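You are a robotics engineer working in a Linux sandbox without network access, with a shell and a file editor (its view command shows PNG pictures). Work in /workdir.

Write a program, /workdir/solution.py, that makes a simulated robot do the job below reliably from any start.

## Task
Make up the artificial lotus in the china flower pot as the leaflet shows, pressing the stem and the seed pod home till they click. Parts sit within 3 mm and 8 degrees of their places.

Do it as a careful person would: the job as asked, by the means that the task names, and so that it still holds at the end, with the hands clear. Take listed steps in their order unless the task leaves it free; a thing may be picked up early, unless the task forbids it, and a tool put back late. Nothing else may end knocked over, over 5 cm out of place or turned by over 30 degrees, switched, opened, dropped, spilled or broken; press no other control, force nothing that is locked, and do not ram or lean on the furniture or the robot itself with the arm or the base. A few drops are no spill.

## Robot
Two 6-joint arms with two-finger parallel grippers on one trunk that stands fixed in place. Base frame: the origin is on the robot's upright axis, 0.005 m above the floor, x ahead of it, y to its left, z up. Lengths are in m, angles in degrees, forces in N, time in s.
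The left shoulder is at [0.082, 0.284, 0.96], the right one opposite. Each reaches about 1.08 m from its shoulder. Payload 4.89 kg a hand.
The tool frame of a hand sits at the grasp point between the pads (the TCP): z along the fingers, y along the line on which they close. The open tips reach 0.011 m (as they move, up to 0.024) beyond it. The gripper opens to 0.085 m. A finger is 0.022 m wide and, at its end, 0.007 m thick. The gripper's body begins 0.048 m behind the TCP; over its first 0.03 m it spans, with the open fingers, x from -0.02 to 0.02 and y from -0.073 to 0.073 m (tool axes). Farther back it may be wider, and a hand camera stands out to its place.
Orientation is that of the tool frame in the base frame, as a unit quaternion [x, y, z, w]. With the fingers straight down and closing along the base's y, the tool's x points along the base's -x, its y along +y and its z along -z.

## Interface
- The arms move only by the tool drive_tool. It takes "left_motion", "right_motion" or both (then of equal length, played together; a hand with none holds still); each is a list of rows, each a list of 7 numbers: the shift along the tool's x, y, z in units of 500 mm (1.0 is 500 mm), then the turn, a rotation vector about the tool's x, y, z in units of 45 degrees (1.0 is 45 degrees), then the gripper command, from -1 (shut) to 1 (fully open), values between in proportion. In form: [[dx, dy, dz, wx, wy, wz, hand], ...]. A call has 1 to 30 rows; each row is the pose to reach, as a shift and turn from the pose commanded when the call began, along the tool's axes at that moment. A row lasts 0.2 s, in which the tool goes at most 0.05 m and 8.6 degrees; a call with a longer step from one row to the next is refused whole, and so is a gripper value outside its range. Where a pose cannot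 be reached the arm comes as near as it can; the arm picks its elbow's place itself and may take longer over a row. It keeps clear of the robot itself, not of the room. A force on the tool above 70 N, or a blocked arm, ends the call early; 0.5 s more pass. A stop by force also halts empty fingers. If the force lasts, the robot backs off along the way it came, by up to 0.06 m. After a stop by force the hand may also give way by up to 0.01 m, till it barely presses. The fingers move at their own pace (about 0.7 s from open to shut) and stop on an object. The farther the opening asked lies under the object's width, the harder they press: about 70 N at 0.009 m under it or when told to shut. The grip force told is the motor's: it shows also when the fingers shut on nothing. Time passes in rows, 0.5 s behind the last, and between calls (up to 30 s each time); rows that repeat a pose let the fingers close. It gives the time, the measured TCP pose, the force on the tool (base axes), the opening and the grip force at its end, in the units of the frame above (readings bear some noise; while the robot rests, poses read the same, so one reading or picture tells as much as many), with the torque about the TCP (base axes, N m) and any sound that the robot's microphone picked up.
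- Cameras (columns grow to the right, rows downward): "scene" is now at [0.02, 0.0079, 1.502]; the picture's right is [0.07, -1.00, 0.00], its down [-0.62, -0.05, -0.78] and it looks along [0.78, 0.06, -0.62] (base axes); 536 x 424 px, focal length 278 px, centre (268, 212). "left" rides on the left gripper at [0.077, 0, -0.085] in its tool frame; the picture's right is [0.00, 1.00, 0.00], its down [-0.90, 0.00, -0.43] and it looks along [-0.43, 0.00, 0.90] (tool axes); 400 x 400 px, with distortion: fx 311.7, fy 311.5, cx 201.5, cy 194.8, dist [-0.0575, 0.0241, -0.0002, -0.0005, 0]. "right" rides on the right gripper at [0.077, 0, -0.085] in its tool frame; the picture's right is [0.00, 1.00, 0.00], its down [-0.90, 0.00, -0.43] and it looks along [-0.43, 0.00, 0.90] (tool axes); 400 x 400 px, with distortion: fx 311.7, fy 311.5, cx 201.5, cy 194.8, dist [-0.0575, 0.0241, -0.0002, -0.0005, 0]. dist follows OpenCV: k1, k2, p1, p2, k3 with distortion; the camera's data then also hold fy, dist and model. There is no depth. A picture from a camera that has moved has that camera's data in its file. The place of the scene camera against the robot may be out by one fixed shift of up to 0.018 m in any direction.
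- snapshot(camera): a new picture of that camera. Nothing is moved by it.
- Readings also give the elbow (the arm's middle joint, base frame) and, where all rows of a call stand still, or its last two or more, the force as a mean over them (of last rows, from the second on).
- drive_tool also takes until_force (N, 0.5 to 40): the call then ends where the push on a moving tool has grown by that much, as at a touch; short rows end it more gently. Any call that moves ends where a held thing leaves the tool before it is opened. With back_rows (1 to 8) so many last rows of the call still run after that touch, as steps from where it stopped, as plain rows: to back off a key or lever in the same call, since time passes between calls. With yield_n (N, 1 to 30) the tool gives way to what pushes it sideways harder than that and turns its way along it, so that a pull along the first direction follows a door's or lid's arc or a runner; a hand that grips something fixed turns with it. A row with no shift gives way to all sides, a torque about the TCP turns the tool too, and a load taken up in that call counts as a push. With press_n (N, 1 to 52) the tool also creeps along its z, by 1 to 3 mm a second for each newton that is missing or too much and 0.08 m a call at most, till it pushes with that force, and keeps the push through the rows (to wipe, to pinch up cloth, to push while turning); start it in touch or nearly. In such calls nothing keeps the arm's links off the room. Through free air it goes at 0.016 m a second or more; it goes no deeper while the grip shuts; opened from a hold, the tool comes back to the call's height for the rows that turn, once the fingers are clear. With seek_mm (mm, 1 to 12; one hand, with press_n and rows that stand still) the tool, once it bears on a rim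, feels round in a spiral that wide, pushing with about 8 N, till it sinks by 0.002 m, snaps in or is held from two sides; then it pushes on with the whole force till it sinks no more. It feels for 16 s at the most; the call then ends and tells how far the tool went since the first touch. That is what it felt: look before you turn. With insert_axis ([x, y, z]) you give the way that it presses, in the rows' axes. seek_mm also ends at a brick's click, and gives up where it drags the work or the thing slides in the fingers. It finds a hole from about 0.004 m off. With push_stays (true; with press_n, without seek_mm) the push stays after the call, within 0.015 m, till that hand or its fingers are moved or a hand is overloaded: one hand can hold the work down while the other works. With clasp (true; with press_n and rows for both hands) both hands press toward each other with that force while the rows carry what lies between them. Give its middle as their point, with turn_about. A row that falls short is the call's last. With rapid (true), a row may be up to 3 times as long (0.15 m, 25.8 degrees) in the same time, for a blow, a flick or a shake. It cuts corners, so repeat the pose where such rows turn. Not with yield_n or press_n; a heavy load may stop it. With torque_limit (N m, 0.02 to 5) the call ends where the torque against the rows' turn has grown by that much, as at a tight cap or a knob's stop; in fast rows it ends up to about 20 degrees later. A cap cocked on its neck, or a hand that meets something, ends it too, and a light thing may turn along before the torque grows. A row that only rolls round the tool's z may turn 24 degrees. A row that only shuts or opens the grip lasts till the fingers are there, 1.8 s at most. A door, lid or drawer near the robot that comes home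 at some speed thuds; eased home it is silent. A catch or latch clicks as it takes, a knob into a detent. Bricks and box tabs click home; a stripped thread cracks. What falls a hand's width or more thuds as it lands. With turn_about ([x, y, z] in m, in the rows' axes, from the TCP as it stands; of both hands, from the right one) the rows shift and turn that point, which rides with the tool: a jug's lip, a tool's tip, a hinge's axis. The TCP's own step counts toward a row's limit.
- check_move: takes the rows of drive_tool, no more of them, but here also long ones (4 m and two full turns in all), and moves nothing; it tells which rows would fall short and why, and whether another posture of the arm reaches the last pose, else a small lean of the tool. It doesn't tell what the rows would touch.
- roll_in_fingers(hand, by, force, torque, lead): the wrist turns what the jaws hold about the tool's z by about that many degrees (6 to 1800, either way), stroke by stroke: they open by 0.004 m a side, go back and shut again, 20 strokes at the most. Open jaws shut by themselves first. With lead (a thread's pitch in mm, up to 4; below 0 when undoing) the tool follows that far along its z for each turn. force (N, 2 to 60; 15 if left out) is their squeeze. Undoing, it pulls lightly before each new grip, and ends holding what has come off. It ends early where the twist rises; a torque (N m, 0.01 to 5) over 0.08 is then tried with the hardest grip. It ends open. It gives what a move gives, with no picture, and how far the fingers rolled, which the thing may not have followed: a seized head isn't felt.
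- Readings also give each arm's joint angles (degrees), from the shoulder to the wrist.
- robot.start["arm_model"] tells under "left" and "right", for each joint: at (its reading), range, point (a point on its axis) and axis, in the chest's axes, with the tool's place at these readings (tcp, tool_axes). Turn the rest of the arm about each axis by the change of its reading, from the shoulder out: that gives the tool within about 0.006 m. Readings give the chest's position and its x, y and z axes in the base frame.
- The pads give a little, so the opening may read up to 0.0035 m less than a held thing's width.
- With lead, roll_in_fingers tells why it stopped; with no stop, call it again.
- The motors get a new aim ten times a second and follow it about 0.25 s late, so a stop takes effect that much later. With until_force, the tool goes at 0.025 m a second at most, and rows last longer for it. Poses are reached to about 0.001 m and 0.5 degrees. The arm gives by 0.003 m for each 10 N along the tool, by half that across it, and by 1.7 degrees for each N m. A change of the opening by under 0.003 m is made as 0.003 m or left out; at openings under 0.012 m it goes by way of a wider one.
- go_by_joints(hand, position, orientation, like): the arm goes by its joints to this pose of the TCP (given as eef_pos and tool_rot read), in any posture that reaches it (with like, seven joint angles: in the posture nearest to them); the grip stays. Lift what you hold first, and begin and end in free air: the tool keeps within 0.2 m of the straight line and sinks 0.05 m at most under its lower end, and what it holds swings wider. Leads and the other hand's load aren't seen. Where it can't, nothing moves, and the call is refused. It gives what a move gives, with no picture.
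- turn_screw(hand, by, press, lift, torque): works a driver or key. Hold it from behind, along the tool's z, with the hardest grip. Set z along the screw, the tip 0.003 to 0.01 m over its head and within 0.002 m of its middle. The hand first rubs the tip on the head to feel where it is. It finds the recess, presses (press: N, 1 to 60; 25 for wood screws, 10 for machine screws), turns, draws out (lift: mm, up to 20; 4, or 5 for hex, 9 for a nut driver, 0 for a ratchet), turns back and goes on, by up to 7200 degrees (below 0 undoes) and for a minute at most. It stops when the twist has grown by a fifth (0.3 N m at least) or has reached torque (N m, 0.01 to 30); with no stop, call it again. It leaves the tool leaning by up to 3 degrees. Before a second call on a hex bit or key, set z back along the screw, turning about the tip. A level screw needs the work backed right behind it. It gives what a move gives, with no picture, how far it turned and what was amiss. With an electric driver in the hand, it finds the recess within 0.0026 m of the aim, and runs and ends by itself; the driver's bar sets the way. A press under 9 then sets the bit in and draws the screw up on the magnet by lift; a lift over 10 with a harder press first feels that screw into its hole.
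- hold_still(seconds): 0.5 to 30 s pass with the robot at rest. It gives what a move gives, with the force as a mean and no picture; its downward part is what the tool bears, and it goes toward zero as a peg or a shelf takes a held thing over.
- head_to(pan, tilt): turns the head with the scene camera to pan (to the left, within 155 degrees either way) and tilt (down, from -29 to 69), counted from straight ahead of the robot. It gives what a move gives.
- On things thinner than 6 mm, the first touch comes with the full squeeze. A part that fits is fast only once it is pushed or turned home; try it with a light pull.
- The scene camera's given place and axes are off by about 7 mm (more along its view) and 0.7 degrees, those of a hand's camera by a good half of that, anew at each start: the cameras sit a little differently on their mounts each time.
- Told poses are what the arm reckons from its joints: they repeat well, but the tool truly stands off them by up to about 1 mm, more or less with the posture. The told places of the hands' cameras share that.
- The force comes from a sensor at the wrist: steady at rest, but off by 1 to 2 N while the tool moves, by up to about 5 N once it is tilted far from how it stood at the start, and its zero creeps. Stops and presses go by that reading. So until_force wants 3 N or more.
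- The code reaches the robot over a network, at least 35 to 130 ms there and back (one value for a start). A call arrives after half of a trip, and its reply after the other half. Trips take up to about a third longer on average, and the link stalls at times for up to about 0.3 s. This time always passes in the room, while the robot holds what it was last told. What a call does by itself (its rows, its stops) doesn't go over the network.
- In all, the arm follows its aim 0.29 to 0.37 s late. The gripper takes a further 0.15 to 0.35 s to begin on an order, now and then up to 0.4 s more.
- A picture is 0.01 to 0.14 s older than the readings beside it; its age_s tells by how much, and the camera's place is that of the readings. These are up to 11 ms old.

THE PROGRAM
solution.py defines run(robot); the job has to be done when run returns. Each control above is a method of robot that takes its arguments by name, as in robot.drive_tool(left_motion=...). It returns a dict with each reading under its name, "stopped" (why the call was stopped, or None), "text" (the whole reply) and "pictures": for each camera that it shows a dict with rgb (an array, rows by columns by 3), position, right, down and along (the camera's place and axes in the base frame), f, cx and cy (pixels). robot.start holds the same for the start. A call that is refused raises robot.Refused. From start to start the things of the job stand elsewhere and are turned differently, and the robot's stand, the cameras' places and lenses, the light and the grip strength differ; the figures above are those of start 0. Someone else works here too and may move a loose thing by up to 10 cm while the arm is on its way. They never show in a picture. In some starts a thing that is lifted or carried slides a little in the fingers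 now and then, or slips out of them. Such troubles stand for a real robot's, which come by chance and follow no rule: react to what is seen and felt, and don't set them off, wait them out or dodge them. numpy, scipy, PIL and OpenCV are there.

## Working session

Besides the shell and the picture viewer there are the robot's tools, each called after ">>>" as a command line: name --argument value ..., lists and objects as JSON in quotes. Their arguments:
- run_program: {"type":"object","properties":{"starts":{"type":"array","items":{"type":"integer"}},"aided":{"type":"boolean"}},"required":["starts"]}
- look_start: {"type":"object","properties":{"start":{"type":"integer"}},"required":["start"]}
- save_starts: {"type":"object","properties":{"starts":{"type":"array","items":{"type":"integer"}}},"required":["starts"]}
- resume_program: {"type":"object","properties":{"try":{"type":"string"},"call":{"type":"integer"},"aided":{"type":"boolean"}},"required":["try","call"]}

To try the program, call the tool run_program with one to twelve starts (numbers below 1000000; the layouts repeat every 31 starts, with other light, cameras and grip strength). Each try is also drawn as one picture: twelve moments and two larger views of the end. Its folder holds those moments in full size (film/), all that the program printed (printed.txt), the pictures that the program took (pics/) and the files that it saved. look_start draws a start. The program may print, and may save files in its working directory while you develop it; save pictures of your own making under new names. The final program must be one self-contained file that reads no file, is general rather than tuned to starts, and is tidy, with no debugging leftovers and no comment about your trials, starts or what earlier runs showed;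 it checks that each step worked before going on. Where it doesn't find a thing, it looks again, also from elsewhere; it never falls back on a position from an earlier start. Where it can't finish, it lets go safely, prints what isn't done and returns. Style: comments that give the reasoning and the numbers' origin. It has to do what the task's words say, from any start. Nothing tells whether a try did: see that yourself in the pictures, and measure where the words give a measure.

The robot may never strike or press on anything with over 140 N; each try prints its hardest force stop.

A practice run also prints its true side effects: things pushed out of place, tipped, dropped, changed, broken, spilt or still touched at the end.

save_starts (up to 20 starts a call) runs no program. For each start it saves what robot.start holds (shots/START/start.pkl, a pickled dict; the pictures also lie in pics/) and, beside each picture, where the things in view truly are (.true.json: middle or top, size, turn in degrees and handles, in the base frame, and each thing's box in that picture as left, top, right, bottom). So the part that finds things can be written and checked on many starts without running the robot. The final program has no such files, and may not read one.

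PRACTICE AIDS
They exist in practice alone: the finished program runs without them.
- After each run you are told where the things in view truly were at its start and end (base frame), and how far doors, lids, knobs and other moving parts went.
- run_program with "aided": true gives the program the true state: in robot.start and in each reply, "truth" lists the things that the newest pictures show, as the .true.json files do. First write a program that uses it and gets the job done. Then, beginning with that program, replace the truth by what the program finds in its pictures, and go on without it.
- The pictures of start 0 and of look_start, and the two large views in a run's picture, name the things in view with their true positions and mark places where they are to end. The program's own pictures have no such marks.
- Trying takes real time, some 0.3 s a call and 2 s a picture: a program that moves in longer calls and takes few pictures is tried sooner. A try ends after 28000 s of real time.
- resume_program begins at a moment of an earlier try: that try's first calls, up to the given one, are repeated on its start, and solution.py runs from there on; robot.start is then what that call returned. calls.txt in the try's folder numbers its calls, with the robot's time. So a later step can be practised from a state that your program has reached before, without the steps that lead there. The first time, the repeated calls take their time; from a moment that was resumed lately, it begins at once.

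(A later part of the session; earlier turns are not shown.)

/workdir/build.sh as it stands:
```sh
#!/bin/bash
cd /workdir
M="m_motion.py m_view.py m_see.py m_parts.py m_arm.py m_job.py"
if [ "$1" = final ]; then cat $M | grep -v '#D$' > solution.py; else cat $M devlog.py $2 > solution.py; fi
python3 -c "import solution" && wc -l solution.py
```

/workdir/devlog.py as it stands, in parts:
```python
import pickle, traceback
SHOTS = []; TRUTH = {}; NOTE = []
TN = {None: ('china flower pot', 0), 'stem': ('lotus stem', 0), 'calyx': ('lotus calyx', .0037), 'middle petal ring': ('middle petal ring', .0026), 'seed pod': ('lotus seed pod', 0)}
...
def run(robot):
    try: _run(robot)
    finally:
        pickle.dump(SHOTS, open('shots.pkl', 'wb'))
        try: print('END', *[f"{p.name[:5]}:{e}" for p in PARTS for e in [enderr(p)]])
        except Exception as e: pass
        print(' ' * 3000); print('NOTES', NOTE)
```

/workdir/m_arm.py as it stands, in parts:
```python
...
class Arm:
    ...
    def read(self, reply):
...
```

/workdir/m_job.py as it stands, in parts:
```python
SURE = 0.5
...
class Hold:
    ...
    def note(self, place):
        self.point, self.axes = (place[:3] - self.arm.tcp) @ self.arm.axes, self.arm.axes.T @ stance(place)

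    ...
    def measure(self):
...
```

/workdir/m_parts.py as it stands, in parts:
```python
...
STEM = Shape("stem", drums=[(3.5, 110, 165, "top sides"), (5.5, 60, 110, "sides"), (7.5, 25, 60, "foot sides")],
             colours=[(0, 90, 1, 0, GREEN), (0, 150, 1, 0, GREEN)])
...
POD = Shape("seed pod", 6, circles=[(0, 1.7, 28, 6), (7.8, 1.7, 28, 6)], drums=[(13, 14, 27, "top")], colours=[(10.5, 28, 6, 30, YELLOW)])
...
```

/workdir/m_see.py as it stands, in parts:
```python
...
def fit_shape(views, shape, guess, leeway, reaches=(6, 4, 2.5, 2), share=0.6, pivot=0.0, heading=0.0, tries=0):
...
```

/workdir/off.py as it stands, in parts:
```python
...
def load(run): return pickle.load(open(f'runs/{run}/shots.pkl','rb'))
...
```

```bash
cd /workdir && cat m_job.py
```

```text
SURE = 0.5
HUBS = (CALYX, LARGE, MIDDLE)
SPIRAL = [np.zeros(3)] + [0.001 * flat(a) for a in np.arange(0, 360, 72.0)] + [0.002 * flat(a) for a in np.arange(30, 360, 60.0)]


def upright(point, turn=0.0):
    return np.array([*point[:3], turn, 0.0, 0.0])


def shifted(q, shift):
    return q + np.append(shift, [0, 0])


class Hold:
    def __init__(self, arm, part, place):
        self.arm, self.part = arm, part
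        self.clicks, self.heading = arm.clicks, arm.at[3]
        self.note(place)

    def note(self, place):
        self.point, self.axes = (place[:3] - self.arm.tcp) @ self.arm.axes, self.arm.axes.T @ stance(place)

    @property
    def place(self):
        return place_of(self.arm.tcp + self.arm.axes @ self.point, self.arm.axes @ self.axes)

    def pose_for(self, goal, heading):
        point, turn = goal[:3], goal[3]
        tilt = np.degrees(np.arctan2(self.axes[0, 2], -self.axes[2, 2]))
        if self.part.shape.fold > 1:
            heading += wrap(turn - place_of(point, tool_axes(heading, tilt) @ self.axes)[3], self.part.shape.period)
        return pose(point + tool_axes(heading, tilt) @ (CORNER - self.point), heading, tilt)

    def firm(self):
        return self.arm.squeeze > 4 and -0.004 < self.arm.opening - self.part.width < 0.002

    def measure(self):
        arm, part = self.arm, self.part
        if not self.firm():
            raise Trouble(f"the {part.name} has slipped out")
        common = dict(views=[arm.look()], shape=STEM_ENDS if part.shape is STEM else part.shape, guess=self.place, share=0.25,
                      pivot=part.contact, heading=arm.at[3])
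        turns = part.shape.fold > 1
        still, calm = fit_shape(leeway=[0.0004, 0.0004, 0.0002, turns, 0.15, 0.15], reaches=(3, 2), **common)
        slid, quality = fit_shape(leeway=[0.002, 0.0004, 0.003, 5 * turns, 0.3, 2.5], tries=300, **common)
        D('held', part, slid, quality, was=self.place, calm=calm)  #D
        if quality > max(calm + 0.08, SURE):
            self.note(slid)
        elif calm > SURE:
            self.note(still)


class Job:
    def __init__(self, robot):
        self.robot = robot
        self.arms = [Arm(robot, hand) for hand in HANDS]
        self.room = self.axis = self.turn = self.hold = self.working = None
        self.places, self.fitted, self.handled, self.clicked = {}, [], {}, set()

    def flower_top(self):
        return max([RIM] + [part.seat + part.height for part in self.fitted])

    def set_posts(self, without=None):
        posts = [(place[:3], part.radius, place[2] + part.height) for part, place in self.places.items() if part is not without]
        posts += [(self.axis, part.radius, self.axis[2] + part.seat + part.height) for part in self.fitted]
        self.room.posts = posts + [(self.axis, 0.054, self.axis[2] + RIM)]

    def go(self, arm, q):
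        if self.working not in (None, arm):
            self.park(self.working)
        self.working = arm
        part = self.hold and self.hold.part
        self.set_posts(part)
        load = dict(radius=max(part.radius, part.width / 2 + 0.015) + 0.01, hang=part.hang) if part else dict(radius=arm.jaws / 2 + 0.015)
        arm.move(*find_way(self.room, arm.hand, arm.at, q, **load), step=0.03 if part else 0.045)

    def park(self, arm):
        self.working = None
        self.go(arm, park_pose(self.room, arm.hand, self.room.facing + 70 * SIDE[arm.hand]))
        self.working = None

    def aim(self, arm, target, distance, turn=50, tilt=38, ahead=0.0):
        self.set_posts()
        turns, tilts = (grid.ravel() for grid in np.meshgrid(np.arange(-20, 200, 5.0), np.arange(0, 66, 5.0)))
        headings = self.room.facing + SIDE[arm.hand] * turns
        sight = CORNER - CAMERA
        points = target + tool_axes(headings, tilts) @ (sight * (1 - distance / np.linalg.norm(sight)) - [ahead, 0, 0])
        poses = np.c_[points, headings, tilts]
        ease = self.room.ease(arm.hand, poses)
        best = np.argmax(1000 * np.minimum(ease, 0.3) - 0.3 * abs(turns - turn) - abs(tilts - tilt))
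        return poses[best] if ease[best] > 0 else None

    def view_from(self, arm, q):
        arm.jaws = FULL_OPEN
        self.go(arm, q)
        return arm.look()

    def scan(self, near, arms=None):
        for turn, rows in ((50, [-0.03]), (110, [-0.15, 0.08]), (10, [-0.03])):
            targets = [self.room.centre + x * flat(self.room.facing - 90) + y * flat(self.room.facing)
                       for x in (-0.36, -0.2, 0.0, 0.2, 0.36) for y in rows]
            for target in sorted(targets, key=lambda t: np.linalg.norm(t - near[:3])):
                for arm in sorted(arms or self.arms, key=lambda a: SIDE[a.hand] * target[1]):
                    q = self.aim(arm, target, 0.42, turn, ahead=0.06)
                    if q is not None:
                        yield self.view_from(arm, q)
                        break

    def find_room(self):
        picture = self.robot.start["pictures"]["scene"]
        for pan in (None, 0, -30, 30):
            if pan is not None:
                self.robot.head_to(pan=pan, tilt=42)
                picture = self.robot.snapshot(camera="scene")["pictures"]["scene"]
            score, facing, centre = find_board(View(picture))
            if score > 0.42:
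                self.room, self.axis, self.turn = Room(centre, facing), centre.copy(), facing - 90
                return
        raise Stuck("the work board is not in sight")

    def find_pot(self, arm):
        for view in self.scan(self.axis, [arm]):
            place, merit = max((detect(view, POT, self.axis + UP * z, 0.3, rise=0.01) for z in np.arange(-0.045, 0.05, 0.015)), key=lambda f: f[1])
            D('pot', None, place, merit)  #D
            if merit > 0.6:
                self.axis, self.room.centre[2] = place[:3], place[2]
                rim = view.project(self.axis + UP * RIM + 0.05 * flat(np.arange(0, 360, 5.0)))
                arm.cast = arm.cast + np.median(view.sample(rim[None], view.tone)[0], 0)[:2]
                return
        raise Stuck("the pot is not in sight")

    def calibrate(self, arm):
        for _ in range(3):
            self.find_pot(arm)
            if PARTS[0] not in self.places:
                self.find(PARTS[0], self.axis)
            gravel, side = self.axis + UP * GRAVEL, SIDE[arm.hand] * flat(self.room.facing - 90)
            poses = [self.aim(arm, gravel, *look) for look in (
                (0.2, 40, 38, 0.03), (0.18, 20, 60, 0.03), (0.18, 30, 10, 0.03), (0.18, 100, 15, 0.03), (0.18, 90, 55, 0.03), (0.3, 50, 45, 0.1))]
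            poses += [self.aim(arm, gravel + k * side, 0.26, 0, 45, 0.07) for k in (-0.09, 0.09)]
            views = [self.view_from(arm, q) for q in poses if q is not None]
            gravel, misfit, counts = calibrate(views, gravel)
            place, quality = fit_shape(views, POT, upright(gravel - UP * GRAVEL), [0.005, 0.005, 0, 0, 0, 0], (10, 6, 4, 2.5, 2))
            D('cal', None, place, quality, misfit=misfit, counts=counts, mount=arm.mount * [1000, 1000, 1000, 57.3, 57.3, 57.3])  #D
            if misfit < 1.5 and sum(c > 8 for c in counts) >= max(len(views) - 1, 4):
                self.axis, self.room.centre[2] = place[:3], place[2]
                return
            arm.mount[:] = 0
        raise Stuck(f"the {arm.hand} camera could not be calibrated")

    def goal(self, part):
        return upright(self.axis + UP * part.seat, self.turn + part.turn)

    def threaded(self, part):
        return part in self.handled and np.linalg.norm(self.places[part][:2] - self.axis[:2]) < 0.005

    def sits_right(self, part):
        error = self.places[part] - self.goal(part)
        if part.clicks:
            return self.threaded(part) and part in self.clicked
        return self.threaded(part) and abs(error[2]) < 0.005 and abs(wrap(error[3], part.shape.period)) < 4

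    def find_on_stem(self, part):
        arm, seated = self.handled[part]
        views = self.survey(arm, self.hover(seated, part, empty=True), self.axis + UP * (TIP - 0.01))
        levels = [0, SHOULDER_LEDGE - part.seat] if part.shape is LEAVES else [0]
        shape = Shape("stem", drums=[(3.5, 135, 165, "top sides")]) if part.shape is STEM else part.shape
        place, quality = max((fit_shape(views, shape, self.goal(part) + [0, 0, z, 0, 0, 0], [0.001, 0.001, 0.001, 15, 0, 0], tries=30)
                              for z in levels), key=lambda f: f[1])
        D('CHECK', part, place, quality, off=(place - self.goal(part))[:3] * 1000, turn=wrap(place[3] - self.goal(part)[3], part.shape.period))  #D
        if quality > 0.4 or part in self.clicked:
            self.places[part] = place
        return part in self.places

    def find(self, part, near):
        self.places.pop(part, None)
        for view in self.scan(near):
            for other in PARTS[len(self.fitted):]:
                if other not in self.places:
                    levels = (0, -0.009, 0.012, 0.025) if other in self.handled else (0,)
                    centres = [view.on_level([view.middle], self.axis[2] + other.stand + z)[0] for z in levels]
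                    place, merit = max((detect(view, other.shape, centre, 0.34, lean=6 * (other in self.handled)) for centre in centres), key=lambda f: f[1])
                    if merit > SURE:
                        D('found', other, place, merit)  #D
                        self.places[other] = place
            if part in self.places:
                return
        raise Stuck(f"the {part.name} is nowhere to be seen standing upright")

    def door(self, part, grip):
        if self.threaded(part):
            return self.hover(grip, part, empty=True)
        out = (grip[:3] - self.axis) * [1, 1, 0]
        need = max([0.054] + [p.radius for p in self.fitted]) + max(part.radius, 0.045) + 0.012 - np.linalg.norm(out)
        return shifted(grip, out / np.linalg.norm(out) * max(need, 0) + UP * (part.height - part.hang + 0.035))

    def hover(self, q, part, empty=False):
        top = max(self.flower_top(), part.seat + part.height) + 0.01 if empty else self.flower_top() + part.hang
        return pose([*q[:2], self.axis[2] + top + 0.02], *q[3:])

    def plan(self, part):
        self.set_posts(part)
        place, goal, period = self.places[part], self.goal(part), part.shape.period
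        least = wrap(goal[3] - place[3], period)
        swings = [0, -20, 20, -40, 40] if part.shape.fold == 1 else [least, least - period, least + period]
        options = []
        for arm in self.arms:
            choices = []
            for turn in np.arange(-60, 200, 5.0):
                for tilt in part.tilts:
                    grip = part.grip_pose(place, self.room.facing + SIDE[arm.hand] * turn, tilt)
                    for swing in swings[:1] if self.threaded(part) else swings:
                        seated = part.grip_pose(goal, grip[3] + swing, tilt)
                        choices.append([grip, seated, self.door(part, grip), self.hover(seated, part)])
            eases = self.room.ease(arm.hand, np.concatenate(choices)).reshape(-1, 4).min(1)
            for ease, (grip, seated, _, _) in zip(eases, choices):
                cost = (-300 * min(ease, 0.5) + 0.2 * abs(SIDE[arm.hand] * (grip[3] - self.room.facing) - 55) + abs(grip[4] - part.tilts[0])
                        + 0.4 * abs(seated[3] - grip[3]) + 30 * SIDE[arm.hand] * place[1])
                options.append((cost, ease, arm, grip, seated))
        _, ease, arm, grip, seated = min(options, key=lambda option: option[0])
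        D('plan ' + part.name, hand=arm.hand, ease=ease, turn=SIDE[arm.hand] * (grip[3] - self.room.facing), tilt=grip[4], swing=seated[3] - grip[3])  #D
        if ease < -0.15:
            raise Stuck(f"the {part.name} is out of reach")
        return arm, grip, seated

    def survey(self, arm, hover, target):
        arm.jaws = 0.03
        views = []
        for side in (-1, 1):
            sight = tool_axes(*hover[3:]) @ np.array([-0.25, 0.4 * side, 0.98])
            eye = hover[:3] + tool_axes(*hover[3:]) @ (CAMERA - CORNER)
            shift = target - sight * (target[2] - eye[2]) / sight[2] - eye
            q = next((shifted(hover, k * shift) for k in (1, 0.7, 0.4) if self.room.ease(arm.hand, shifted(hover, k * shift))[0] > 0), None)
            if q is not None:
                self.go(arm, q)
                views.append(arm.look())
        return views + [self.view_from(arm, hover)]

    def landmark(self):
        if len(self.fitted) < 2:
            return POT, upright(self.axis)
        return self.fitted[-1].shape, self.goal(self.fitted[-1])

    def find_flower(self):
        shape, expected = self.landmark()
        for view in self.scan(self.axis):
            place, merit = detect(view, shape, expected[:3], 0.2)
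            if merit > SURE:
                self.axis[:2] = place[:2]
                self.turn += wrap(place[3] - expected[3], shape.period) * (shape.fold > 1)
                return

    def locate_axis(self, arm, hover):
        views = self.survey(arm, hover, self.axis + UP * (TIP - 0.01 if self.fitted else GRAVEL))
        shape, expected = self.landmark()
        place, quality = fit_shape(views, shape, expected, [0.003, 0.003, 0.001, 4, 0, 0])
        D('axis by ' + shape.name, None, upright([*place[:2], self.axis[2] + place[2] - expected[2]]), quality)  #D
        if quality < 0.4:
            self.find_flower()
            raise Trouble("the pot has been moved")
        self.axis[:2] = place[:2]
        if self.fitted:
            low = max([185] + [1000 * part.seat + 13 for part in self.fitted])
            place, quality = fit_shape(views, Shape("tip", drums=[(3.5, low, 215, "top sides")]), upright(self.axis), [0.001, 0.001, 0.001, 0, 0, 0], (4, 2.5, 2))
            D('axis by tip', None, place, quality)  #D
            if quality > SURE:
                self.axis[:2] = place[:2]

    def scene(self):
        return View(self.robot.snapshot(camera="scene")["pictures"]["scene"])

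    def pot_moved(self, before):
        middle, cell = self.axis + UP * 0.05, 0.003
        scores = cv2.matchTemplate(self.scene().plan(middle, 0.18, cell), before.plan(middle, 0.06, cell), cv2.TM_CCOEFF_NORMED)
        D('scene', best=scores.max(), here=scores[len(scores) // 2, len(scores) // 2])  #D
        return scores.max() > scores[len(scores) // 2, len(scores) // 2] + 0.1

    def pick(self, arm, part, grip):
        door, known = self.door(part, grip), self.places[part]
        rise, lean = (0.004, 6) if part in self.handled else (0.0005, 0)
        if part.shape is STEM or part in self.handled:
            views = self.survey(arm, door, known[:3] + UP * 0.8 * part.height)
        else:
            views = [self.view_from(arm, door)]
        place, merit = max((detect(view, part.shape, known[:3], 0.12, 0.0015, lean=lean) for view in views), key=lambda f: f[1])
        D('hover', part, place, merit)  #D
        if merit < SURE:
            self.find(part, known)
            raise Trouble(f"the {part.name} has been moved")
        place[2] = known[2]
        self.places[part] = place = fit_shape(views, part.shape, place, [0.003, 0.003, rise, 4, lean, lean])[0]
        if np.linalg.norm(place[:2] - known[:2]) > 0.02 or (part.shape.fold > 1 and abs(wrap(place[3] - known[3], part.shape.period)) > 8):
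            raise Trouble(f"the {part.name} has been moved")
        arm.jaws = min(part.width + (0.006 if part.shape in HUBS else 0.014), FULL_OPEN)
        grip = part.grip_pose(place, *grip[3:])
        if part.shape is not STEM:
            arm.move(raised(grip, 0.035), raised(grip, 0.022), step=0.006)
            place, quality = fit_shape([arm.look()], part.shape, place, [0.002, 0.002, 0.0005, 3, 0, 0], share=0.25)
            D('close', part, place, quality)  #D
            if quality < 0.4:
                arm.move(door)
                raise Trouble(f"the {part.name} has been moved")
            grip = part.grip_pose(place, *grip[3:])
        above = raised(grip, 0.01 if part.shape in HUBS else 0.02)
        arm.move(above, step=0.012)
        arm.settle(above)
        if part.shape in HUBS:
            arm.feel_down(raised(grip, 0.001))
            arm.set_jaws(part.width + 0.002)
            arm.feel_down(raised(grip, -0.001))
        else:
            arm.feel_down(raised(grip, 0.005))
        arm.set_jaws(0 if part.shape is STEM else part.width - (0.008 if part.clicks else 0.0055))
        hold = Hold(arm, part, place)
        D('grip', part, place, 0, o=arm.opening * 1000, sq=arm.squeeze, off=(arm.at - grip)[:3] * 1000)  #D
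        if not hold.firm() or arm.at[2] > grip[2] + 0.0045:
            arm.set_jaws(min(part.width + 0.008, FULL_OPEN))
            arm.move(raised(arm.at, 0.02), door)
            raise Trouble(f"the jaws missed the {part.name}")
        hold.point[1] = 0
        self.hold, self.places[part] = hold, place

    def carry(self, goal, heading):
        hold = self.hold
        hover = self.hover(hold.pose_for(goal, heading), hold.part)
        back = (hold.arm.at - hover)[:3] * [1, 1, 0]
        gate = shifted(hover, back * min(0.13 / np.linalg.norm(back), 1))
        if self.room.ease(hold.arm.hand, gate)[0] > 0:
            self.go(hold.arm, gate)
        hold.measure()
        self.go(hold.arm, self.hover(hold.pose_for(goal, heading), hold.part))

    def lower(self, goal, ledges):
        hold = self.hold
        arm, part = hold.arm, hold.part
        shifts = iter(SPIRAL)
        shift = next(shifts)
        for _ in range(len(SPIRAL) - 1):
            hold.measure()
            seated = shifted(hold.pose_for(goal, arm.at[3]), shift)
            height = arm.at[2] - seated[2]
            for stop in [z + 0.004 - goal[2] for z in ledges if z + 0.004 - goal[2] < height] or [height]:
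                if arm.at[2] - seated[2] - stop > 0.035 and arm.feel_down(raised(seated, stop + 0.005), 0):
                    break
                arm.move(raised(seated, stop), step=0.008)
                arm.settle(raised(seated, stop))
            else:
                if not arm.feel_down(raised(seated, -0.004), 0.008):
                    raise Trouble(f"the {part.name} met no seat")
            height = arm.at[2] - seated[2]
            D('down', h=height * 1000)  #D
            if not hold.firm():
                raise Trouble(f"the {part.name} has slipped out")
            if height < (0.0055 if part.shape is POD else 0.009):
                return
            shift = next(shifts)
            arm.move(raised(arm.at, 0.003))
        raise Trouble(f"the {part.name} will not go on")

    def press(self):
        arm, part = self.hold.arm, self.hold.part
        zero, start = arm.force, arm.at[2]
        for _ in range(30):
            load = arm.force - zero
            if arm.clicks > self.hold.clicks or load[2] > 56 or arm.at[2] < start - 0.012:
                break
            arm.move(shifted(arm.at, load * [0.0002, 0.0002, 0] - UP * 0.0035), step=0.001)
        D('pressed', clicks=arm.clicks - self.hold.clicks, h=(arm.at[2] - start) * 1000, f=arm.force - zero)  #D
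        for _ in range(5):
            if (arm.force - zero)[2] > 4:
                arm.move(shifted(arm.at, (arm.force - zero) * [0.0002, 0.0002, 0.00045]), step=0.004)
        if arm.clicks > self.hold.clicks:
            self.clicked.add(part)

    def let_go(self):
        arm, part = self.hold.arm, self.hold.part
        self.hold = None
        self.places.pop(part)
        arm.set_jaws(min(part.width + (0.005 if part.shape in HUBS else 0.01), FULL_OPEN))
        arm.move(raised(arm.at, max(self.hover(arm.at, part, empty=True)[2] - arm.at[2], 0)), step=0.012)

    def put_back(self):
        arm, part = self.hold.arm, self.hold.part
        home = upright(self.places[part], self.places[part][3])
        if not self.threaded(part):
            arm.move(raised(arm.at, max(self.hover(arm.at, part)[2] - arm.at[2], 0)), step=0.006)
            self.go(arm, self.door(part, self.hold.pose_for(home, self.hold.heading)))
            self.lower(home, [home[2] + (0.027 if part.shape is STEM else 0.012)])

    def fit(self, part):
        arm, grip, seated = self.plan(part)
        if self.threaded(part):
            self.pick(arm, part, grip)
            arm.move(raised(arm.at, 0.002))
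        else:
            self.locate_axis(arm, self.hover(seated, part))
            before = self.scene()
            self.pick(arm, part, grip)
            self.handled[part] = arm, seated
            arm.move(raised(arm.at, 0.03 if part.shape is STEM else 0.015), self.door(part, arm.at), step=0.008)
            self.carry(self.goal(part), seated[3])
            if self.pot_moved(before):
                raise Trouble("the pot has been moved")
        ledges = [GRAVEL] if part.shape is STEM else [TIP, SHOULDER_LEDGE] if part.shape is LEAVES else [TIP]
        self.lower(self.goal(part), self.axis[2] + np.array(ledges))
        if part.clicks:
            self.press()
        self.let_go()

    def free_hand(self):
        if self.hold and self.hold.firm():
            try:
                self.put_back()
            except Trouble as trouble:
                print(f"While putting it back: {trouble}.")
        if self.hold:
            self.let_go()

    def add(self, part):
        for _ in range(10):
            try:
                if part not in self.places:
                    near = self.working.at
                    if not (part in self.handled and self.find_on_stem(part)):
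                        self.find(part, near)
                if self.sits_right(part):
                    self.fitted.append(part)
                    del self.places[part]
                    return
                self.fit(part)
            except Trouble as trouble:
                print(f"Trying again: {trouble}.")
                self.free_hand()
        raise Stuck(f"the {part.name} could not be fitted")

    def work(self):
        self.find_room()
        for arm in self.arms:
            self.park(arm)
        for arm in self.arms:
            self.calibrate(arm)
        for part, place in self.places.items():
            place[2] = self.axis[2] + part.stand
        for part in PARTS:
            self.add(part)


def run(robot):
    robot = spy(robot)  #D
    job = Job(robot)
    try:
        job.work()
    except (Stuck, Trouble) as reason:
        print(f"Stopped: {reason}. Not fitted: {', '.join(part.name for part in PARTS if part not in job.fitted)}.")
    if job.working:
        job.park(job.working)
```

View /workdir/start0/pics/000_scene.png

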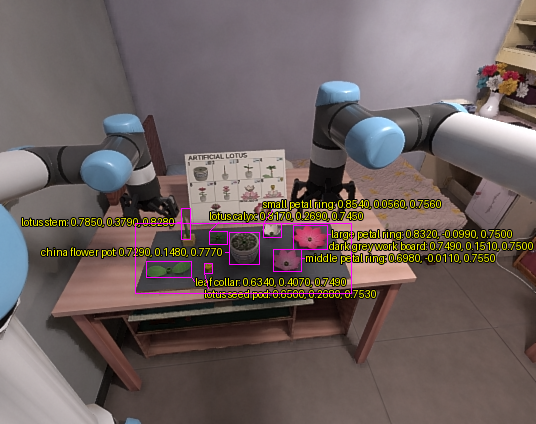

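```bash
cd /workdir && python3 - <<'E'
s=open('m_job.py').read()
s=s.replace("""        slid, quality = fit_shape(leeway=[0.002, 0.0004, 0.003, 5 * turns, 0.3, 2.5], tries=300, **common)""","""        slid, quality = fit_shape(leeway=[0.002, 0.0004, 0.003, 5 * turns, 0.3, 0.3 if part.shape is POD else 2.5], tries=300, **common)""")
s=s.replace("""    def measure(self):""","""    def measure(self, sure=SURE):""")
s=s.replace("""        if quality > max(calm + 0.08, SURE):
            self.note(slid)
        elif calm > SURE:""","""        if quality > max(calm + 0.08, sure):
            self.note(slid)
        elif calm > sure:""")
s=s.replace("""            hold.measure()
            seated =""","""            hold.measure(0.72 if part.shape is STEM else SURE)
            seated =""")
open('m_job.py','w').write(s)
E
./build.sh
```

```text
1125 solution.py
```

>>> run_program --starts '[0,3,4,5]' --aided true

```text
start 0: the program ran to its end; ended at 476 s after 331 calls; force stops 0; side effects: none; picture: runs/014_start0/film.png
truly, at the start (base frame, m): china flower pot middle [0.729, 0.148, 0.777], turned -81.0 degrees; leaf collar middle [0.634, 0.407, 0.749], turned -73.0 degrees; lotus calyx middle [0.817, 0.269, 0.745], turned -81.0 degrees; large petal ring middle [0.832, -0.099, 0.75], turned -81.0 degrees; middle petal ring middle [0.698, -0.011, 0.755], turned -81.0 degrees; small petal ring middle [0.854, 0.056, 0.756], turned -81.0 degrees; lotus stem middle [0.785, 0.379, 0.828], turned -81.0 degrees; lotus seed pod middle [0.65, 0.268, 0.753], turned -81.0 degrees; dark grey work board middle [0.749, 0.151, 0.75], turned -81.0 degrees
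truly, at the end (base frame, m): china flower pot middle [0.728, 0.148, 0.777], turned -81.0 degrees; leaf collar middle [0.728, 0.148, 0.859], turned -87.0 degrees; large petal ring middle [0.728, 0.148, 0.922], turned -102.0 degrees; middle petal ring middle [0.728, 0.146, 0.939], turned -83.0 degrees; small petal ring middle [0.728, 0.149, 0.952], turned -66.0 degrees; lotus stem middle [0.728, 0.148, 0.873], turned -81.0 degrees; lotus seed pod middle [0.728, 0.148, 0.962], turned -82.0 degrees
                                                                                                                                                                                                                                                                                                                                                                                                                                                                                                                                                                                                                                                                                                                                                                                                                                                                                                                                                                                                                                                                                                                                                                                                                                                                                                                                                                                                                                                                                                                                                                                                                                                                                                                                                                                                                                                                                                                                                                      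                                                                                                                                                                                                                                                                                                                                                                                                                                                                                                                                                                                                                    
NOTES []

start 3: the program ran to its end; ended at 995 s after 675 calls; force stops 0; side effects: none; picture: runs/014_start3/film.png
truly, at the start (base frame, m): china flower pot middle [0.799, -0.077, 0.779], turned -97.0 degrees; leaf collar middle [0.776, 0.198, 0.752], turned -89.0 degrees; lotus calyx middle [0.916, 0.017, 0.748], turned -97.0 degrees; large petal ring middle [0.796, -0.434, 0.753], turned -171.0 degrees; middle petal ring middle [0.727, -0.222, 0.758], turned -97.0 degrees; small petal ring middle [0.895, -0.199, 0.759], turned -97.0 degrees; lotus stem middle [0.914, 0.131, 0.83], turned -97.0 degrees; lotus seed pod middle [0.755, 0.06, 0.756], turned -97.0 degrees; dark grey work board middle [0.819, -0.079, 0.752], turned -97.0 degrees
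truly, at the end (base frame, m): china flower pot middle [0.8, -0.078, 0.779], turned -97.0 degrees; leaf collar middle [0.8, -0.078, 0.862], turned -97.0 degrees; large petal ring middle [0.8, -0.078, 0.925], turned -162.0 degrees; middle petal ring middle [0.799, -0.08, 0.942], turned -100.0 degrees; small petal ring middle [0.799, -0.077, 0.955], turned -90.0 degrees; lotus seed pod middle [0.8, -0.078, 0.966], turned -98.0 degrees
                                                                                                                                                                                                                                                                                                                                                                                                                                                                                                                                                                                                                                                                                                                                                                                                                                                                                                                                                                                                                                                                                                                                                                                                                                                                                                                                                                                                                                                                                                                                                                                                                                                                                                                                                                                                                                                                                                                                                                                                                                       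                                                                                                                                                                                                                                                                                                                                                                                                                                                                                                                 
NOTES ['the seed pod could not be fitted']

start 4: the program ran to its end; ended at 460 s after 314 calls; force stops 0; side effects: none; picture: runs/014_start4/film.png
truly, at the start (base frame, m): china flower pot middle [0.831, 0.152, 0.775], turned -86.0 degrees; leaf collar middle [0.759, 0.418, 0.747], turned -78.0 degrees; lotus calyx middle [0.929, 0.265, 0.743], turned -86.0 degrees; large petal ring middle [0.924, -0.19, 0.748], turned 166.0 degrees; middle petal ring middle [0.786, -0.004, 0.753], turned -86.0 degrees; small petal ring middle [0.948, 0.049, 0.754], turned -86.0 degrees; lotus stem middle [0.907, 0.377, 0.826], turned -86.0 degrees; lotus seed pod middle [0.763, 0.278, 0.751], turned -86.0 degrees
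truly, at the end (base frame, m): china flower pot middle [0.831, 0.152, 0.775], turned -86.0 degrees; leaf collar middle [0.831, 0.152, 0.857], turned -87.0 degrees; large petal ring middle [0.831, 0.151, 0.92], turned 164.0 degrees; middle petal ring middle [0.832, 0.149, 0.937], turned -88.0 degrees; small petal ring middle [0.831, 0.152, 0.95], turned -72.0 degrees; lotus seed pod middle [0.831, 0.152, 0.96], turned -87.0 degrees
                                                                                                                                                                                                                                                                                                                                                                                                                                                                                                                                                                                                                                                                                                                                                                                                                                                                                                                                                                                                                                                                                                                                                                                                                                                                                                                                                                                                                                                                                                                                                                                                                                                                                                                                                                                                                                                                                                                                                                                                                                         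                                                                                                                                                                                                                                                                                                                                                                                                                                                                                                                                                 
NOTES []

start 5: the program ran to its end; ended at 523 s after 372 calls; force stops 0; side effects: none; picture: runs/014_start5/film.png
truly, at the start (base frame, m): china flower pot middle [0.758, 0.113, 0.777], turned -83.0 degrees; leaf collar middle [0.672, 0.375, 0.75], turned -75.0 degrees; lotus calyx middle [0.85, 0.231, 0.746], turned -83.0 degrees; large petal ring middle [0.854, -0.138, 0.751], turned -83.0 degrees; middle petal ring middle [0.722, -0.045, 0.756], turned -83.0 degrees; small petal ring middle [0.88, 0.017, 0.757], turned -83.0 degrees; lotus stem middle [0.822, 0.342, 0.828], turned -83.0 degrees; lotus seed pod middle [0.683, 0.235, 0.754], turned -83.0 degrees; dark grey work board middle [0.778, 0.115, 0.75], turned -83.0 degrees
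truly, at the end (base frame, m): china flower pot middle [0.759, 0.113, 0.777], turned -84.0 degrees; leaf collar middle [0.758, 0.113, 0.86], turned -84.0 degrees; large petal ring middle [0.759, 0.113, 0.923], turned -59.0 degrees; middle petal ring middle [0.759, 0.11, 0.94], turned -86.0 degrees; small petal ring middle [0.758, 0.112, 0.953], turned -70.0 degrees; lotus seed pod middle [0.759, 0.113, 0.962], turned -85.0 degrees
                                                                                                                                                                                                                                                                                                                                                                                                                                                                                                                                                                                                                                                                                                                                                                                                                                                                                                                                                                                                                                                                                                                                                                                                                                                                                                                                                                                                                                                                                                                                                                                                                                                                                                                                                                                                                                                                                                                                                                                                                                         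                                                                                                                                                                                                                                                                                                                                                                                                                                                                                                                                                 
NOTES []
```

```bash
cd /workdir && python3 - <<'E'
s=open('devlog.py').read()
s=s.replace("SHOTS = []; TRUTH = {}; NOTE = []","SHOTS = []; TRUTH = {}; NOTE = []; LOG = []\n_print = print\ndef print(*a): LOG.append(' '.join(map(str, a)))")
s=s.replace("""        print(' ' * 3000); print('NOTES', NOTE)""","""        open('log.txt', 'w').write('\\n'.join(LOG) + '\\n'); _print(LOG[-1] if LOG[-1].startswith('END') else '', 'NOTES', NOTE)""")
open('devlog.py','w').write(s)
E
grep -v '^ *$' runs/014_start0/printed.txt | cut -c1-170; grep -v '^ *$' runs/014_start3/printed.txt | grep -A24 -m1 'plan seed' | cut -c1-170; grep -h END runs/014*/printed.txt
```

```text
4/1 pot  [1.9 2.6 -1.7 0.0 0.0 0.0] t0 q0.98 
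6/2 found calyx [2.7 3.1 -1.7 -0.5 0.0 0.0] t0 q0.96 
6/2 found large  [2.1 4.2 -0.1 -0.6 0.0 0.0] t0 q0.74 
6/2 found middle [1.6 4.1 -0.4 -0.6 0.0 0.0] t0 q0.87 
6/2 found small  [2.0 2.8 -0.6 -0.3 0.0 0.0] t0 q0.60 
6/2 found seed p [2.7 2.8 -1.6 -0.9 0.0 0.0] t0 q1.00 
12/4 found stem [1.7 2.5 -2.4 0.0 0.0 0.0] t0 q0.87 
12/4 found leaf c [2.6 2.8 -1.6 -0.4 0.0 0.0] t0 q1.00 
28/12 cal  [-0.1 0.2 -0.4 0.0 0.0 0.0] t0 q0.96  misfit=0.54 counts=[18, 18, 18, 18, 18, 18, 13, 18] mount=[1.7 -1.9 -1.4 -0.2 0.3 -0.1]
31/13 pot  [-1.2 0.2 -4.4 0.0 0.0 0.0] t0 q0.98 
47/21 cal  [-0.6 -0.7 0.3 0.0 0.0 0.0] t0 q0.98  misfit=0.51 counts=[18, 18, 18, 18, 18, 18, 12, 18] mount=[0.9 0.1 -4.0 0.2 -0.0 -0.2]
47/21 plan stem    hand=left ease=1.91 turn=55.00 tilt=10.00 swing=0.00
54/24 axis by pot  [-0.2 0.1 -0.1 0.0 0.0 0.0] t0 q0.96 
61/28 hover stem [-0.5 0.1 0.2 0.0 0.0 0.0] t0 q0.90 
67/28 grip stem [-0.5 0.1 -0.1 0.0 0.0 0.0] t0 q0.00  o=6.80 sq=68.40 off=[-0.0 -0.0 -0.5]
70/29 held stem [-0.4 0.1 -1.3 0.0 -0.7 0.2] t0 q0.86 was [0.1 -0.4 -0.4 0.0 -0.6 0.4] t0 calm=0.86
72/30 scene    best=0.95 here=0.95
73/31 held stem [0.4 0.0 -1.2 0.0 0.0 -0.1] t0 q0.47 was [0.2 0.0 -0.4 0.0 -0.0 0.1] t0 calm=0.43
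78/31 down    h=0.83
85/31 pressed    clicks=1 h=-1.39 f=[-2.5 -0.2 43.4]
95/34 CHECK stem [0.1 -0.6 -0.2 0.0 0.0 0.0] t0 q0.80  off=[-0.7 0.4 -0.5] turn=2.47
95/34 plan leaf collar    hand=left ease=0.07 turn=81.93 tilt=38.00 swing=-8.07
101/37 axis by pot  [0.1 -0.9 0.3 0.0 0.0 0.0] t0 q0.85 
101/37 axis by tip  [-0.2 -0.9 -0.2 0.0 0.0 0.0] t0 q0.83 
104/39 hover leaf c [0.1 -0.1 -0.3 -0.4 0.0 0.0] t0 q1.00 
106/40 close leaf c [0.1 -0.1 -0.2 -0.5 0.0 0.0] t0 q0.93 
112/40 grip leaf c [0.1 -0.1 -0.2 -0.5 0.0 0.0] t0 q0.00  o=20.00 sq=22.80 off=[-0.0 0.7 -0.8]
115/41 held leaf c [0.2 -0.8 -1.6 0.5 -1.0 -0.2] t0 q0.94 was [0.4 -0.3 0.6 0.4 0.1 -0.0] t0 calm=0.76
117/42 scene    best=1.00 here=1.00
118/43 held leaf c [-0.1 -0.6 -0.2 0.6 1.1 0.1] t1 q0.91 was [-0.0 -0.8 -1.5 0.4 -0.3 -0.1] t1 calm=0.82
127/43 down    h=-1.04
135/46 CHECK leaf c [-0.2 0.2 -0.2 0.1 0.0 0.0] t0 q0.80  off=[0.9 0.1 -0.5] turn=-0.38
135/46 plan calyx    hand=left ease=0.48 turn=55.00 tilt=38.00 swing=-0.01
141/49 axis by leaf collar  [0.6 -0.6 -0.5 0.0 0.0 0.0] t0 q0.83 
141/49 axis by tip  [-0.1 -0.7 -0.7 0.0 0.0 0.0] t0 q0.84 
144/51 hover calyx [-0.2 0.4 -0.2 -0.3 0.0 0.0] t0 q1.00 
146/52 close calyx [-0.1 0.4 -0.4 -0.3 0.0 0.0] t0 q0.96 
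152/52 grip calyx [-0.1 0.4 -0.4 -0.3 0.0 0.0] t0 q0.00  o=16.00 sq=29.30 off=[-0.4 0.1 -0.2]
155/53 held calyx [-0.7 0.1 -1.6 -0.1 0.4 0.2] t0 q0.76 was [-0.1 -0.0 -0.6 -0.7 0.2 0.0] t0 calm=0.75
157/54 scene    best=1.00 here=1.00
158/55 held calyx [-0.1 0.1 -1.3 0.6 -0.4 -0.1] t0 q0.81 was [-0.4 -0.1 -0.5 0.5 -0.4 -0.1] t0 calm=0.74
164/55 down    h=-0.77
172/58 CHECK calyx [0.0 -0.7 -0.2 0.3 0.0 0.0] t0 q0.79  off=[-0.3 -0.3 -0.5] turn=-0.16
172/58 plan large petal ring    hand=right ease=0.57 turn=60.00 tilt=38.00 swing=-19.91
179/61 axis by calyx  [-0.9 -1.7 -0.2 0.0 0.0 0.0] t0 q0.73 
179/61 axis by tip  [-0.5 -1.5 0.3 0.0 0.0 0.0] t0 q0.66 
182/63 hover large  [-0.5 -0.7 0.1 -0.4 0.0 0.0] t0 q1.00 
184/64 close large  [-0.4 -0.7 -0.1 -0.5 0.0 0.0] t0 q1.00 
192/64 grip large  [-0.4 -0.7 -0.1 -0.5 0.0 0.0] t0 q0.00  o=16.00 sq=35.00 off=[0.3 0.5 0.2]
195/65 held large  [-0.9 0.0 -0.6 0.1 0.4 -0.3] t0 q0.87 was [-0.9 -0.8 0.3 -0.1 0.0 -0.1] t0 calm=0.87
197/66 scene    best=1.00 here=1.00
198/67 held large  [-0.9 -0.9 -0.3 -0.4 1.2 -0.6] t1 q0.92 was [-1.3 -0.8 0.8 -0.5 0.4 0.1] t1 calm=0.84
204/67 down    h=-1.78
212/70 CHECK large  [-0.3 -0.9 -0.2 -0.5 0.0 0.0] t0 q0.84  off=[0.2 -0.4 -0.5] turn=-0.03
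212/70 plan middle petal ring    hand=right ease=1.18 turn=55.00 tilt=38.00 swing=-1.28
218/73 axis by large petal ring  [-0.5 -1.0 -0.4 0.0 0.0 0.0] t0 q0.89 
218/73 axis by tip  [-0.5 -0.6 -0.9 0.0 0.0 0.0] t0 q0.74 
221/75 hover middle [-1.1 -0.8 -0.5 -0.4 0.0 0.0] t0 q0.99 
223/76 close middle [-1.0 -0.8 -0.4 -0.3 0.0 0.0] t0 q1.00 
231/76 grip middle [-1.0 -0.8 -0.4 -0.3 0.0 0.0] t0 q0.00  o=16.00 sq=30.70 off=[-0.1 -0.3 0.5]
234/77 held middle [-0.7 -1.2 -1.8 0.3 0.9 -0.5] t0 q0.88 was [-0.8 -1.5 -0.2 0.2 0.1 -0.0] t0 calm=0.72
236/78 scene    best=0.99 here=0.99
237/79 held middle [-0.8 -0.6 -0.9 0.1 0.1 -0.7] t1 q0.90 was [-1.0 -0.9 -0.8 0.1 -0.6 -0.4] t1 calm=0.84
242/79 down    h=-1.98
250/82 CHECK middle [-0.5 -0.7 -0.7 0.3 0.0 0.0] t0 q0.91  off=[-0.3 -0.6 -1.0] turn=0.22
250/82 plan small petal ring    hand=right ease=0.75 turn=60.21 tilt=38.00 swing=14.79
256/85 axis by middle petal ring  [-0.9 -1.0 -1.0 0.0 0.0 0.0] t0 q0.87 
256/85 axis by tip  [-0.9 -0.2 -1.4 0.0 0.0 0.0] t0 q0.64 
259/87 hover small  [-0.6 -0.9 -0.2 -0.3 0.0 0.0] t0 q0.86 
261/88 close small  [-0.3 -0.8 -0.2 -0.3 0.0 0.0] t0 q0.89 
267/88 grip small  [-0.3 -0.8 -0.2 -0.3 0.0 0.0] t0 q0.00  o=74.40 sq=20.60 off=[0.3 0.2 0.8]
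270/89 held small  [-0.5 -1.1 -0.2 0.1 0.0 -0.2] t0 q0.76 was [-0.4 -1.3 0.6 0.1 -0.1 -0.1] t0 calm=0.71
272/90 scene    best=1.00 here=1.00
273/91 held small  [-0.7 -1.5 -0.4 0.5 0.1 -0.2] t0 q0.75 was [-0.7 -1.7 0.2 0.6 0.1 -0.2] t0 calm=0.72
278/91 down    h=-1.05
286/94 CHECK small  [-1.0 -1.5 -0.5 -0.1 0.0 0.0] t0 q0.73  off=[-0.1 -0.2 -0.8] turn=0.41
286/94 plan seed pod    hand=left ease=0.50 turn=50.00 tilt=28.00 swing=0.40
293/97 axis by small petal ring  [-0.5 0.3 -0.9 0.0 0.0 0.0] t0 q0.75 
293/97 axis by tip  [-0.2 -0.1 0.3 0.0 0.0 0.0] t0 q0.58 
296/99 hover seed p [-0.0 -0.3 0.0 -0.4 0.0 0.0] t0 q1.00 
298/100 close seed p [-0.2 -0.3 -0.1 -0.7 0.0 0.0] t0 q0.86 
304/100 grip seed p [-0.2 -0.3 -0.1 -0.7 0.0 0.0] t0 q0.00  o=26.00 sq=45.60 off=[0.2 0.2 0.2]
307/101 held seed p [-0.5 0.3 -2.0 -0.2 -0.1 -0.1] t0 q0.80 was [-0.1 -0.1 -0.6 -0.6 -0.1 -0.1] t0 calm=0.76
309/102 scene    best=1.00 here=1.00
310/103 held seed p [0.2 -0.4 -0.8 -0.4 0.4 -0.2] t1 q0.72 was [-0.2 -0.1 0.0 -0.4 0.4 -0.2] t1 calm=0.72
315/103 down    h=1.19
320/103 pressed    clicks=1 h=-1.47 f=[-1.0 0.1 28.7]
330/106 CHECK seed p [-0.1 0.2 -1.2 0.1 0.0 0.0] t0 q0.92  off=[0.1 0.3 -0.5] turn=-0.42
END stem:0.0/0 leaf :0.0/-6 calyx:0.8/-1 large:0.0/-1 middl:0.7/-1 small:1.0/0 seed :1.0/-1
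NOTES []
283/98 plan seed pod    hand=left ease=0.94 turn=55.00 tilt=36.00 swing=0.00
290/101 axis by small petal ring  [-0.4 -0.4 -1.8 0.0 0.0 0.0] t0 q0.74 
290/101 axis by tip  [-0.4 -1.1 -1.8 0.0 0.0 0.0] t0 q0.51 
293/103 hover seed p [-0.8 -0.8 -1.1 0.6 0.0 0.0] t0 q1.00 
295/104 close seed p [-0.8 -0.5 -1.1 0.2 0.0 0.0] t0 q1.00 
301/104 grip seed p [-0.8 -0.5 -1.1 0.2 0.0 0.0] t0 q0.00  o=25.90 sq=26.60 off=[-0.7 -0.8 -0.2]
304/105 held seed p [-0.4 0.3 -2.2 0.3 0.4 -0.2] t1 q1.00 was [-0.3 0.8 -1.2 0.2 0.5 -0.1] t1 calm=0.95
306/106 scene    best=1.00 here=1.00
307/107 held seed p [-0.2 -0.4 -2.4 -0.5 -0.0 -0.5] t1 q0.93 was [0.4 -1.2 -1.1 -3.3 -0.0 -0.5] t1 calm=0.90
312/107 down    h=0.92
320/107 pressed    clicks=0 h=-12.80 f=[-0.2 -1.1 23.4]
330/110 CHECK seed p [-0.5 -0.6 -1.0 0.2 0.0 0.0] t0 q0.88  off=[-0.1 0.5 1.7] turn=5.67
330/110 plan seed pod    hand=right ease=1.38 turn=55.00 tilt=12.00 swing=-5.67
337/113 hover seed p [-1.0 -1.4 -2.7 0.0 -1.3 0.9] t0 q1.00 
339/114 close seed p [-0.7 -0.6 -1.2 -0.1 -0.2 0.3] t0 q0.98 
345/114 grip seed p [-0.7 -0.6 -1.2 -0.1 -0.2 0.3] t0 q0.00  o=25.60 sq=26.90 off=[-0.6 0.4 -0.4]
347/115 held seed p [-0.3 -0.1 -2.0 -0.1 -0.2 0.2] t1 q0.94 was [-0.2 -0.1 -1.2 -0.1 -0.2 0.3] t1 calm=0.90
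352/115 down    h=1.44
359/115 pressed    clicks=0 h=-13.37 f=[-0.5 -0.4 18.9]
370/118 CHECK seed p [0.1 -0.5 -0.7 -0.1 0.0 0.0] t0 q0.96  off=[0.5 0.6 2.0] turn=1.45
370/118 plan seed pod    hand=right ease=1.68 turn=55.00 tilt=12.00 swing=-1.45
377/121 hover seed p [-0.8 -1.5 -2.4 -0.3 -0.7 1.2] t0 q1.00 
379/122 close seed p [0.3 -0.4 -0.6 -0.2 0.3 0.3] t0 q1.00 
385/122 grip seed p [0.3 -0.4 -0.6 -0.2 0.3 0.3] t0 q0.00  o=25.90 sq=26.60 off=[0.2 0.6 -0.1]
387/123 held seed p [-0.4 -0.7 -0.3 -0.9 -0.3 -0.2] t3 q0.96 was [0.3 -0.5 0.3 -0.1 -0.3 -0.1] t3 calm=0.89
END stem:0.0/0 leaf :0.0/-6 calyx:0.8/-1 large:0.0/-1 middl:0.7/-1 small:1.0/0 seed :1.0/-1
END stem:1.4/1 leaf :0.0/0 calyx:1.1/4 large:0.0/0 middl:0.8/-1 small:1.0/-7 seed :4.0/-1
END stem:0.0/0 leaf :0.0/-1 calyx:0.3/-2 large:1.0/0 middl:1.0/-1 small:0.0/-1 seed :1.0/-1
END stem:0.0/1 leaf :1.0/0 calyx:0.5/-1 large:0.0/0 middl:0.4/-1 small:1.7/-1 seed :0.0/-1
```

```bash
cd /workdir && cat off.py show.py; cat > hist.py <<'E'
import sys,pickle
S=pickle.load(open(f'runs/{sys.argv[1]}/shots.pkl','rb'))
for n in sys.argv[2:]:
    last=None; out=[]
    for i,p in enumerate(S):
        t=[v for k,v in p['truth'].items() if n in k]
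        if not t: continue
        t=t[0]; cur=(t['yaw'],t['tilt'],tuple(t['centre']))
        if cur!=last: out.append(f"{i}:{p['name'].split('/')[0][:6]} y{t['yaw']} t{t['tilt']} {[int(round(c*1000)) for c in t['centre']]}")
        last=cur
    print(n, ' | '.join(out))
E
python3 hist.py 014_start0 leaf; grep -h "grip " runs/014_start3/printed.txt | head -7 | cut -c1-120
```

```text
import pickle,sys
from mont import montage
for _f in ('m_motion.py','m_view.py','m_see.py','m_parts.py','m_arm.py','m_job.py'):
    try: exec(compile(open(_f).read(),_f,'exec'))
    except FileNotFoundError: pass
np.set_printoptions(precision=2,suppress=True,linewidth=170)
def load(run): return pickle.load(open(f'runs/{run}/shots.pkl','rb'))
def mk(p,m,cast=(0,0)): return View(p,m,cast,(*p['tool'],p['opening']))
def draw(v,shape,place,sc=2,crop=None):
    im=cv2.resize(np.clip(v.rgb*1.2,0,255).astype(np.uint8),None,fx=sc,fy=sc,interpolation=cv2.INTER_CUBIC)
    cs,_=cv2.findContours(cv2.resize(v.clear,None,fx=sc,fy=sc),cv2.RETR_LIST,cv2.CHAIN_APPROX_NONE); cv2.drawContours(im,cs,-1,(0,100,255),1)
    ax=stance(place); own,_=shape.edges((v.position-place[:3])@ax)
    for u in v.project(place[:3]+own@ax.T): cv2.circle(im,tuple(int(x) for x in np.round(np.clip((u+.5)*sc-.5,-9999,9999))),1,(0,255,255),-1)
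    if crop:
        c=np.clip(np.round(v.project(place[:3]+own.mean(0)@ax.T)),crop,400-crop).astype(int); im=im[int((c[1]-crop)*sc):int((c[1]+crop)*sc),int((c[0]-crop)*sc):int((c[0]+crop)*sc)]
    return im
NAMES={'china flower pot':('POT',0),'lotus stem':('STEM',0),'leaf collar':('LEAVES',0),'lotus calyx':('CALYX',.0037),'large petal ring':('LARGE',0),'middle petal ring':('MIDDLE',.0026),'small petal ring':('SMALL',0),'lotus seed pod':('POD',0)}
def true_place(p,n):
    t=p['truth'][n]; return np.array([*(np.array([*t['centre'][:2],t['foot_top_z'][0]])-NAMES[n][1]*flat(t['yaw'])),t['yaw'],0,0])
def shp(n): return globals()[NAMES[n][0]]
def cast_of(S,h,m):
    c=[q for q in S if q['name']=='cal' and q['hand']==h][0]; v=mk(c,m); O=true_place(c,'china flower pot')[:3]
    return np.median(v.sample(v.project(O+UP*.0775+.05*flat(np.arange(0,360,5.)))[None],v.tone)[0],0)[:2]
def mv(p): return View(p,p['mount'],p['cast'],(*p['tool'],p['opening'])) if p['hand']!='scene' else View(p)
# show.py run "idx list" name crop scale cols : overlay of fit from the true place
from off import *
S=load(sys.argv[1]); n=[k for k in NAMES if sys.argv[3] in k][0]; ims=[]
for i in eval(sys.argv[2]):
    p=S[i]; v=mv(p); t=true_place(p,n); pl,q=fit_shape([v],shp(n),t,[.003,.003,.001,5,2,2],share=.25); print(i,p['name'],(pl-t)*[1000,1000,1000,1,1,1],round(q,2),p['truth'][n]['tilt'])
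    ims.append(draw(v,shp(n),pl,float(sys.argv[5]),int(sys.argv[4]))[::-1,::-1])
montage(ims,int(sys.argv[6]),'v/a.png')
leaf 0:view_f y-73.0 t0 [634, 407, 749] | 40:measur y-82.0 t0 [683, 270, 987] | 41:pot_mo y-82.0 t1 [728, 149, 988] | 43:survey y-82.0 t0 [729, 148, 859] | 55:survey y-82.0 t0 [729, 149, 859] | 67:survey y-87.0 t0 [728, 148, 859]
67/28 grip stem [-0.1 -0.1 -1.2 0.0 0.0 0.0] t0 q0.00  o=6.80 sq=33.70 off=[-0.2 -0.4 0.2]
103/40 grip leaf c [-0.5 0.1 -1.2 0.4 0.0 0.0] t0 q0.00  o=20.00 sq=19.20 off=[0.3 0.1 -0.2]
140/52 grip calyx [-0.5 -0.5 -1.2 0.4 0.0 0.0] t0 q0.00  o=16.00 sq=16.80 off=[-0.2 0.2 0.2]
190/68 grip large  [0.2 0.1 -0.5 0.2 0.0 0.0] t0 q0.00  o=15.70 sq=19.50 off=[0.1 0.4 0.5]
230/80 grip middle [-0.5 0.3 -0.9 0.3 0.0 0.0] t0 q0.00  o=16.00 sq=21.30 off=[0.6 0.1 1.1]
264/92 grip small  [0.2 0.1 -0.7 0.3 0.0 0.0] t0 q0.00  o=74.30 sq=18.80 off=[0.5 0.1 -0.1]
301/104 grip seed p [-0.8 -0.5 -1.1 0.2 0.0 0.0] t0 q0.00  o=25.90 sq=26.60 off=[-0.7 -0.8 -0.2]
```

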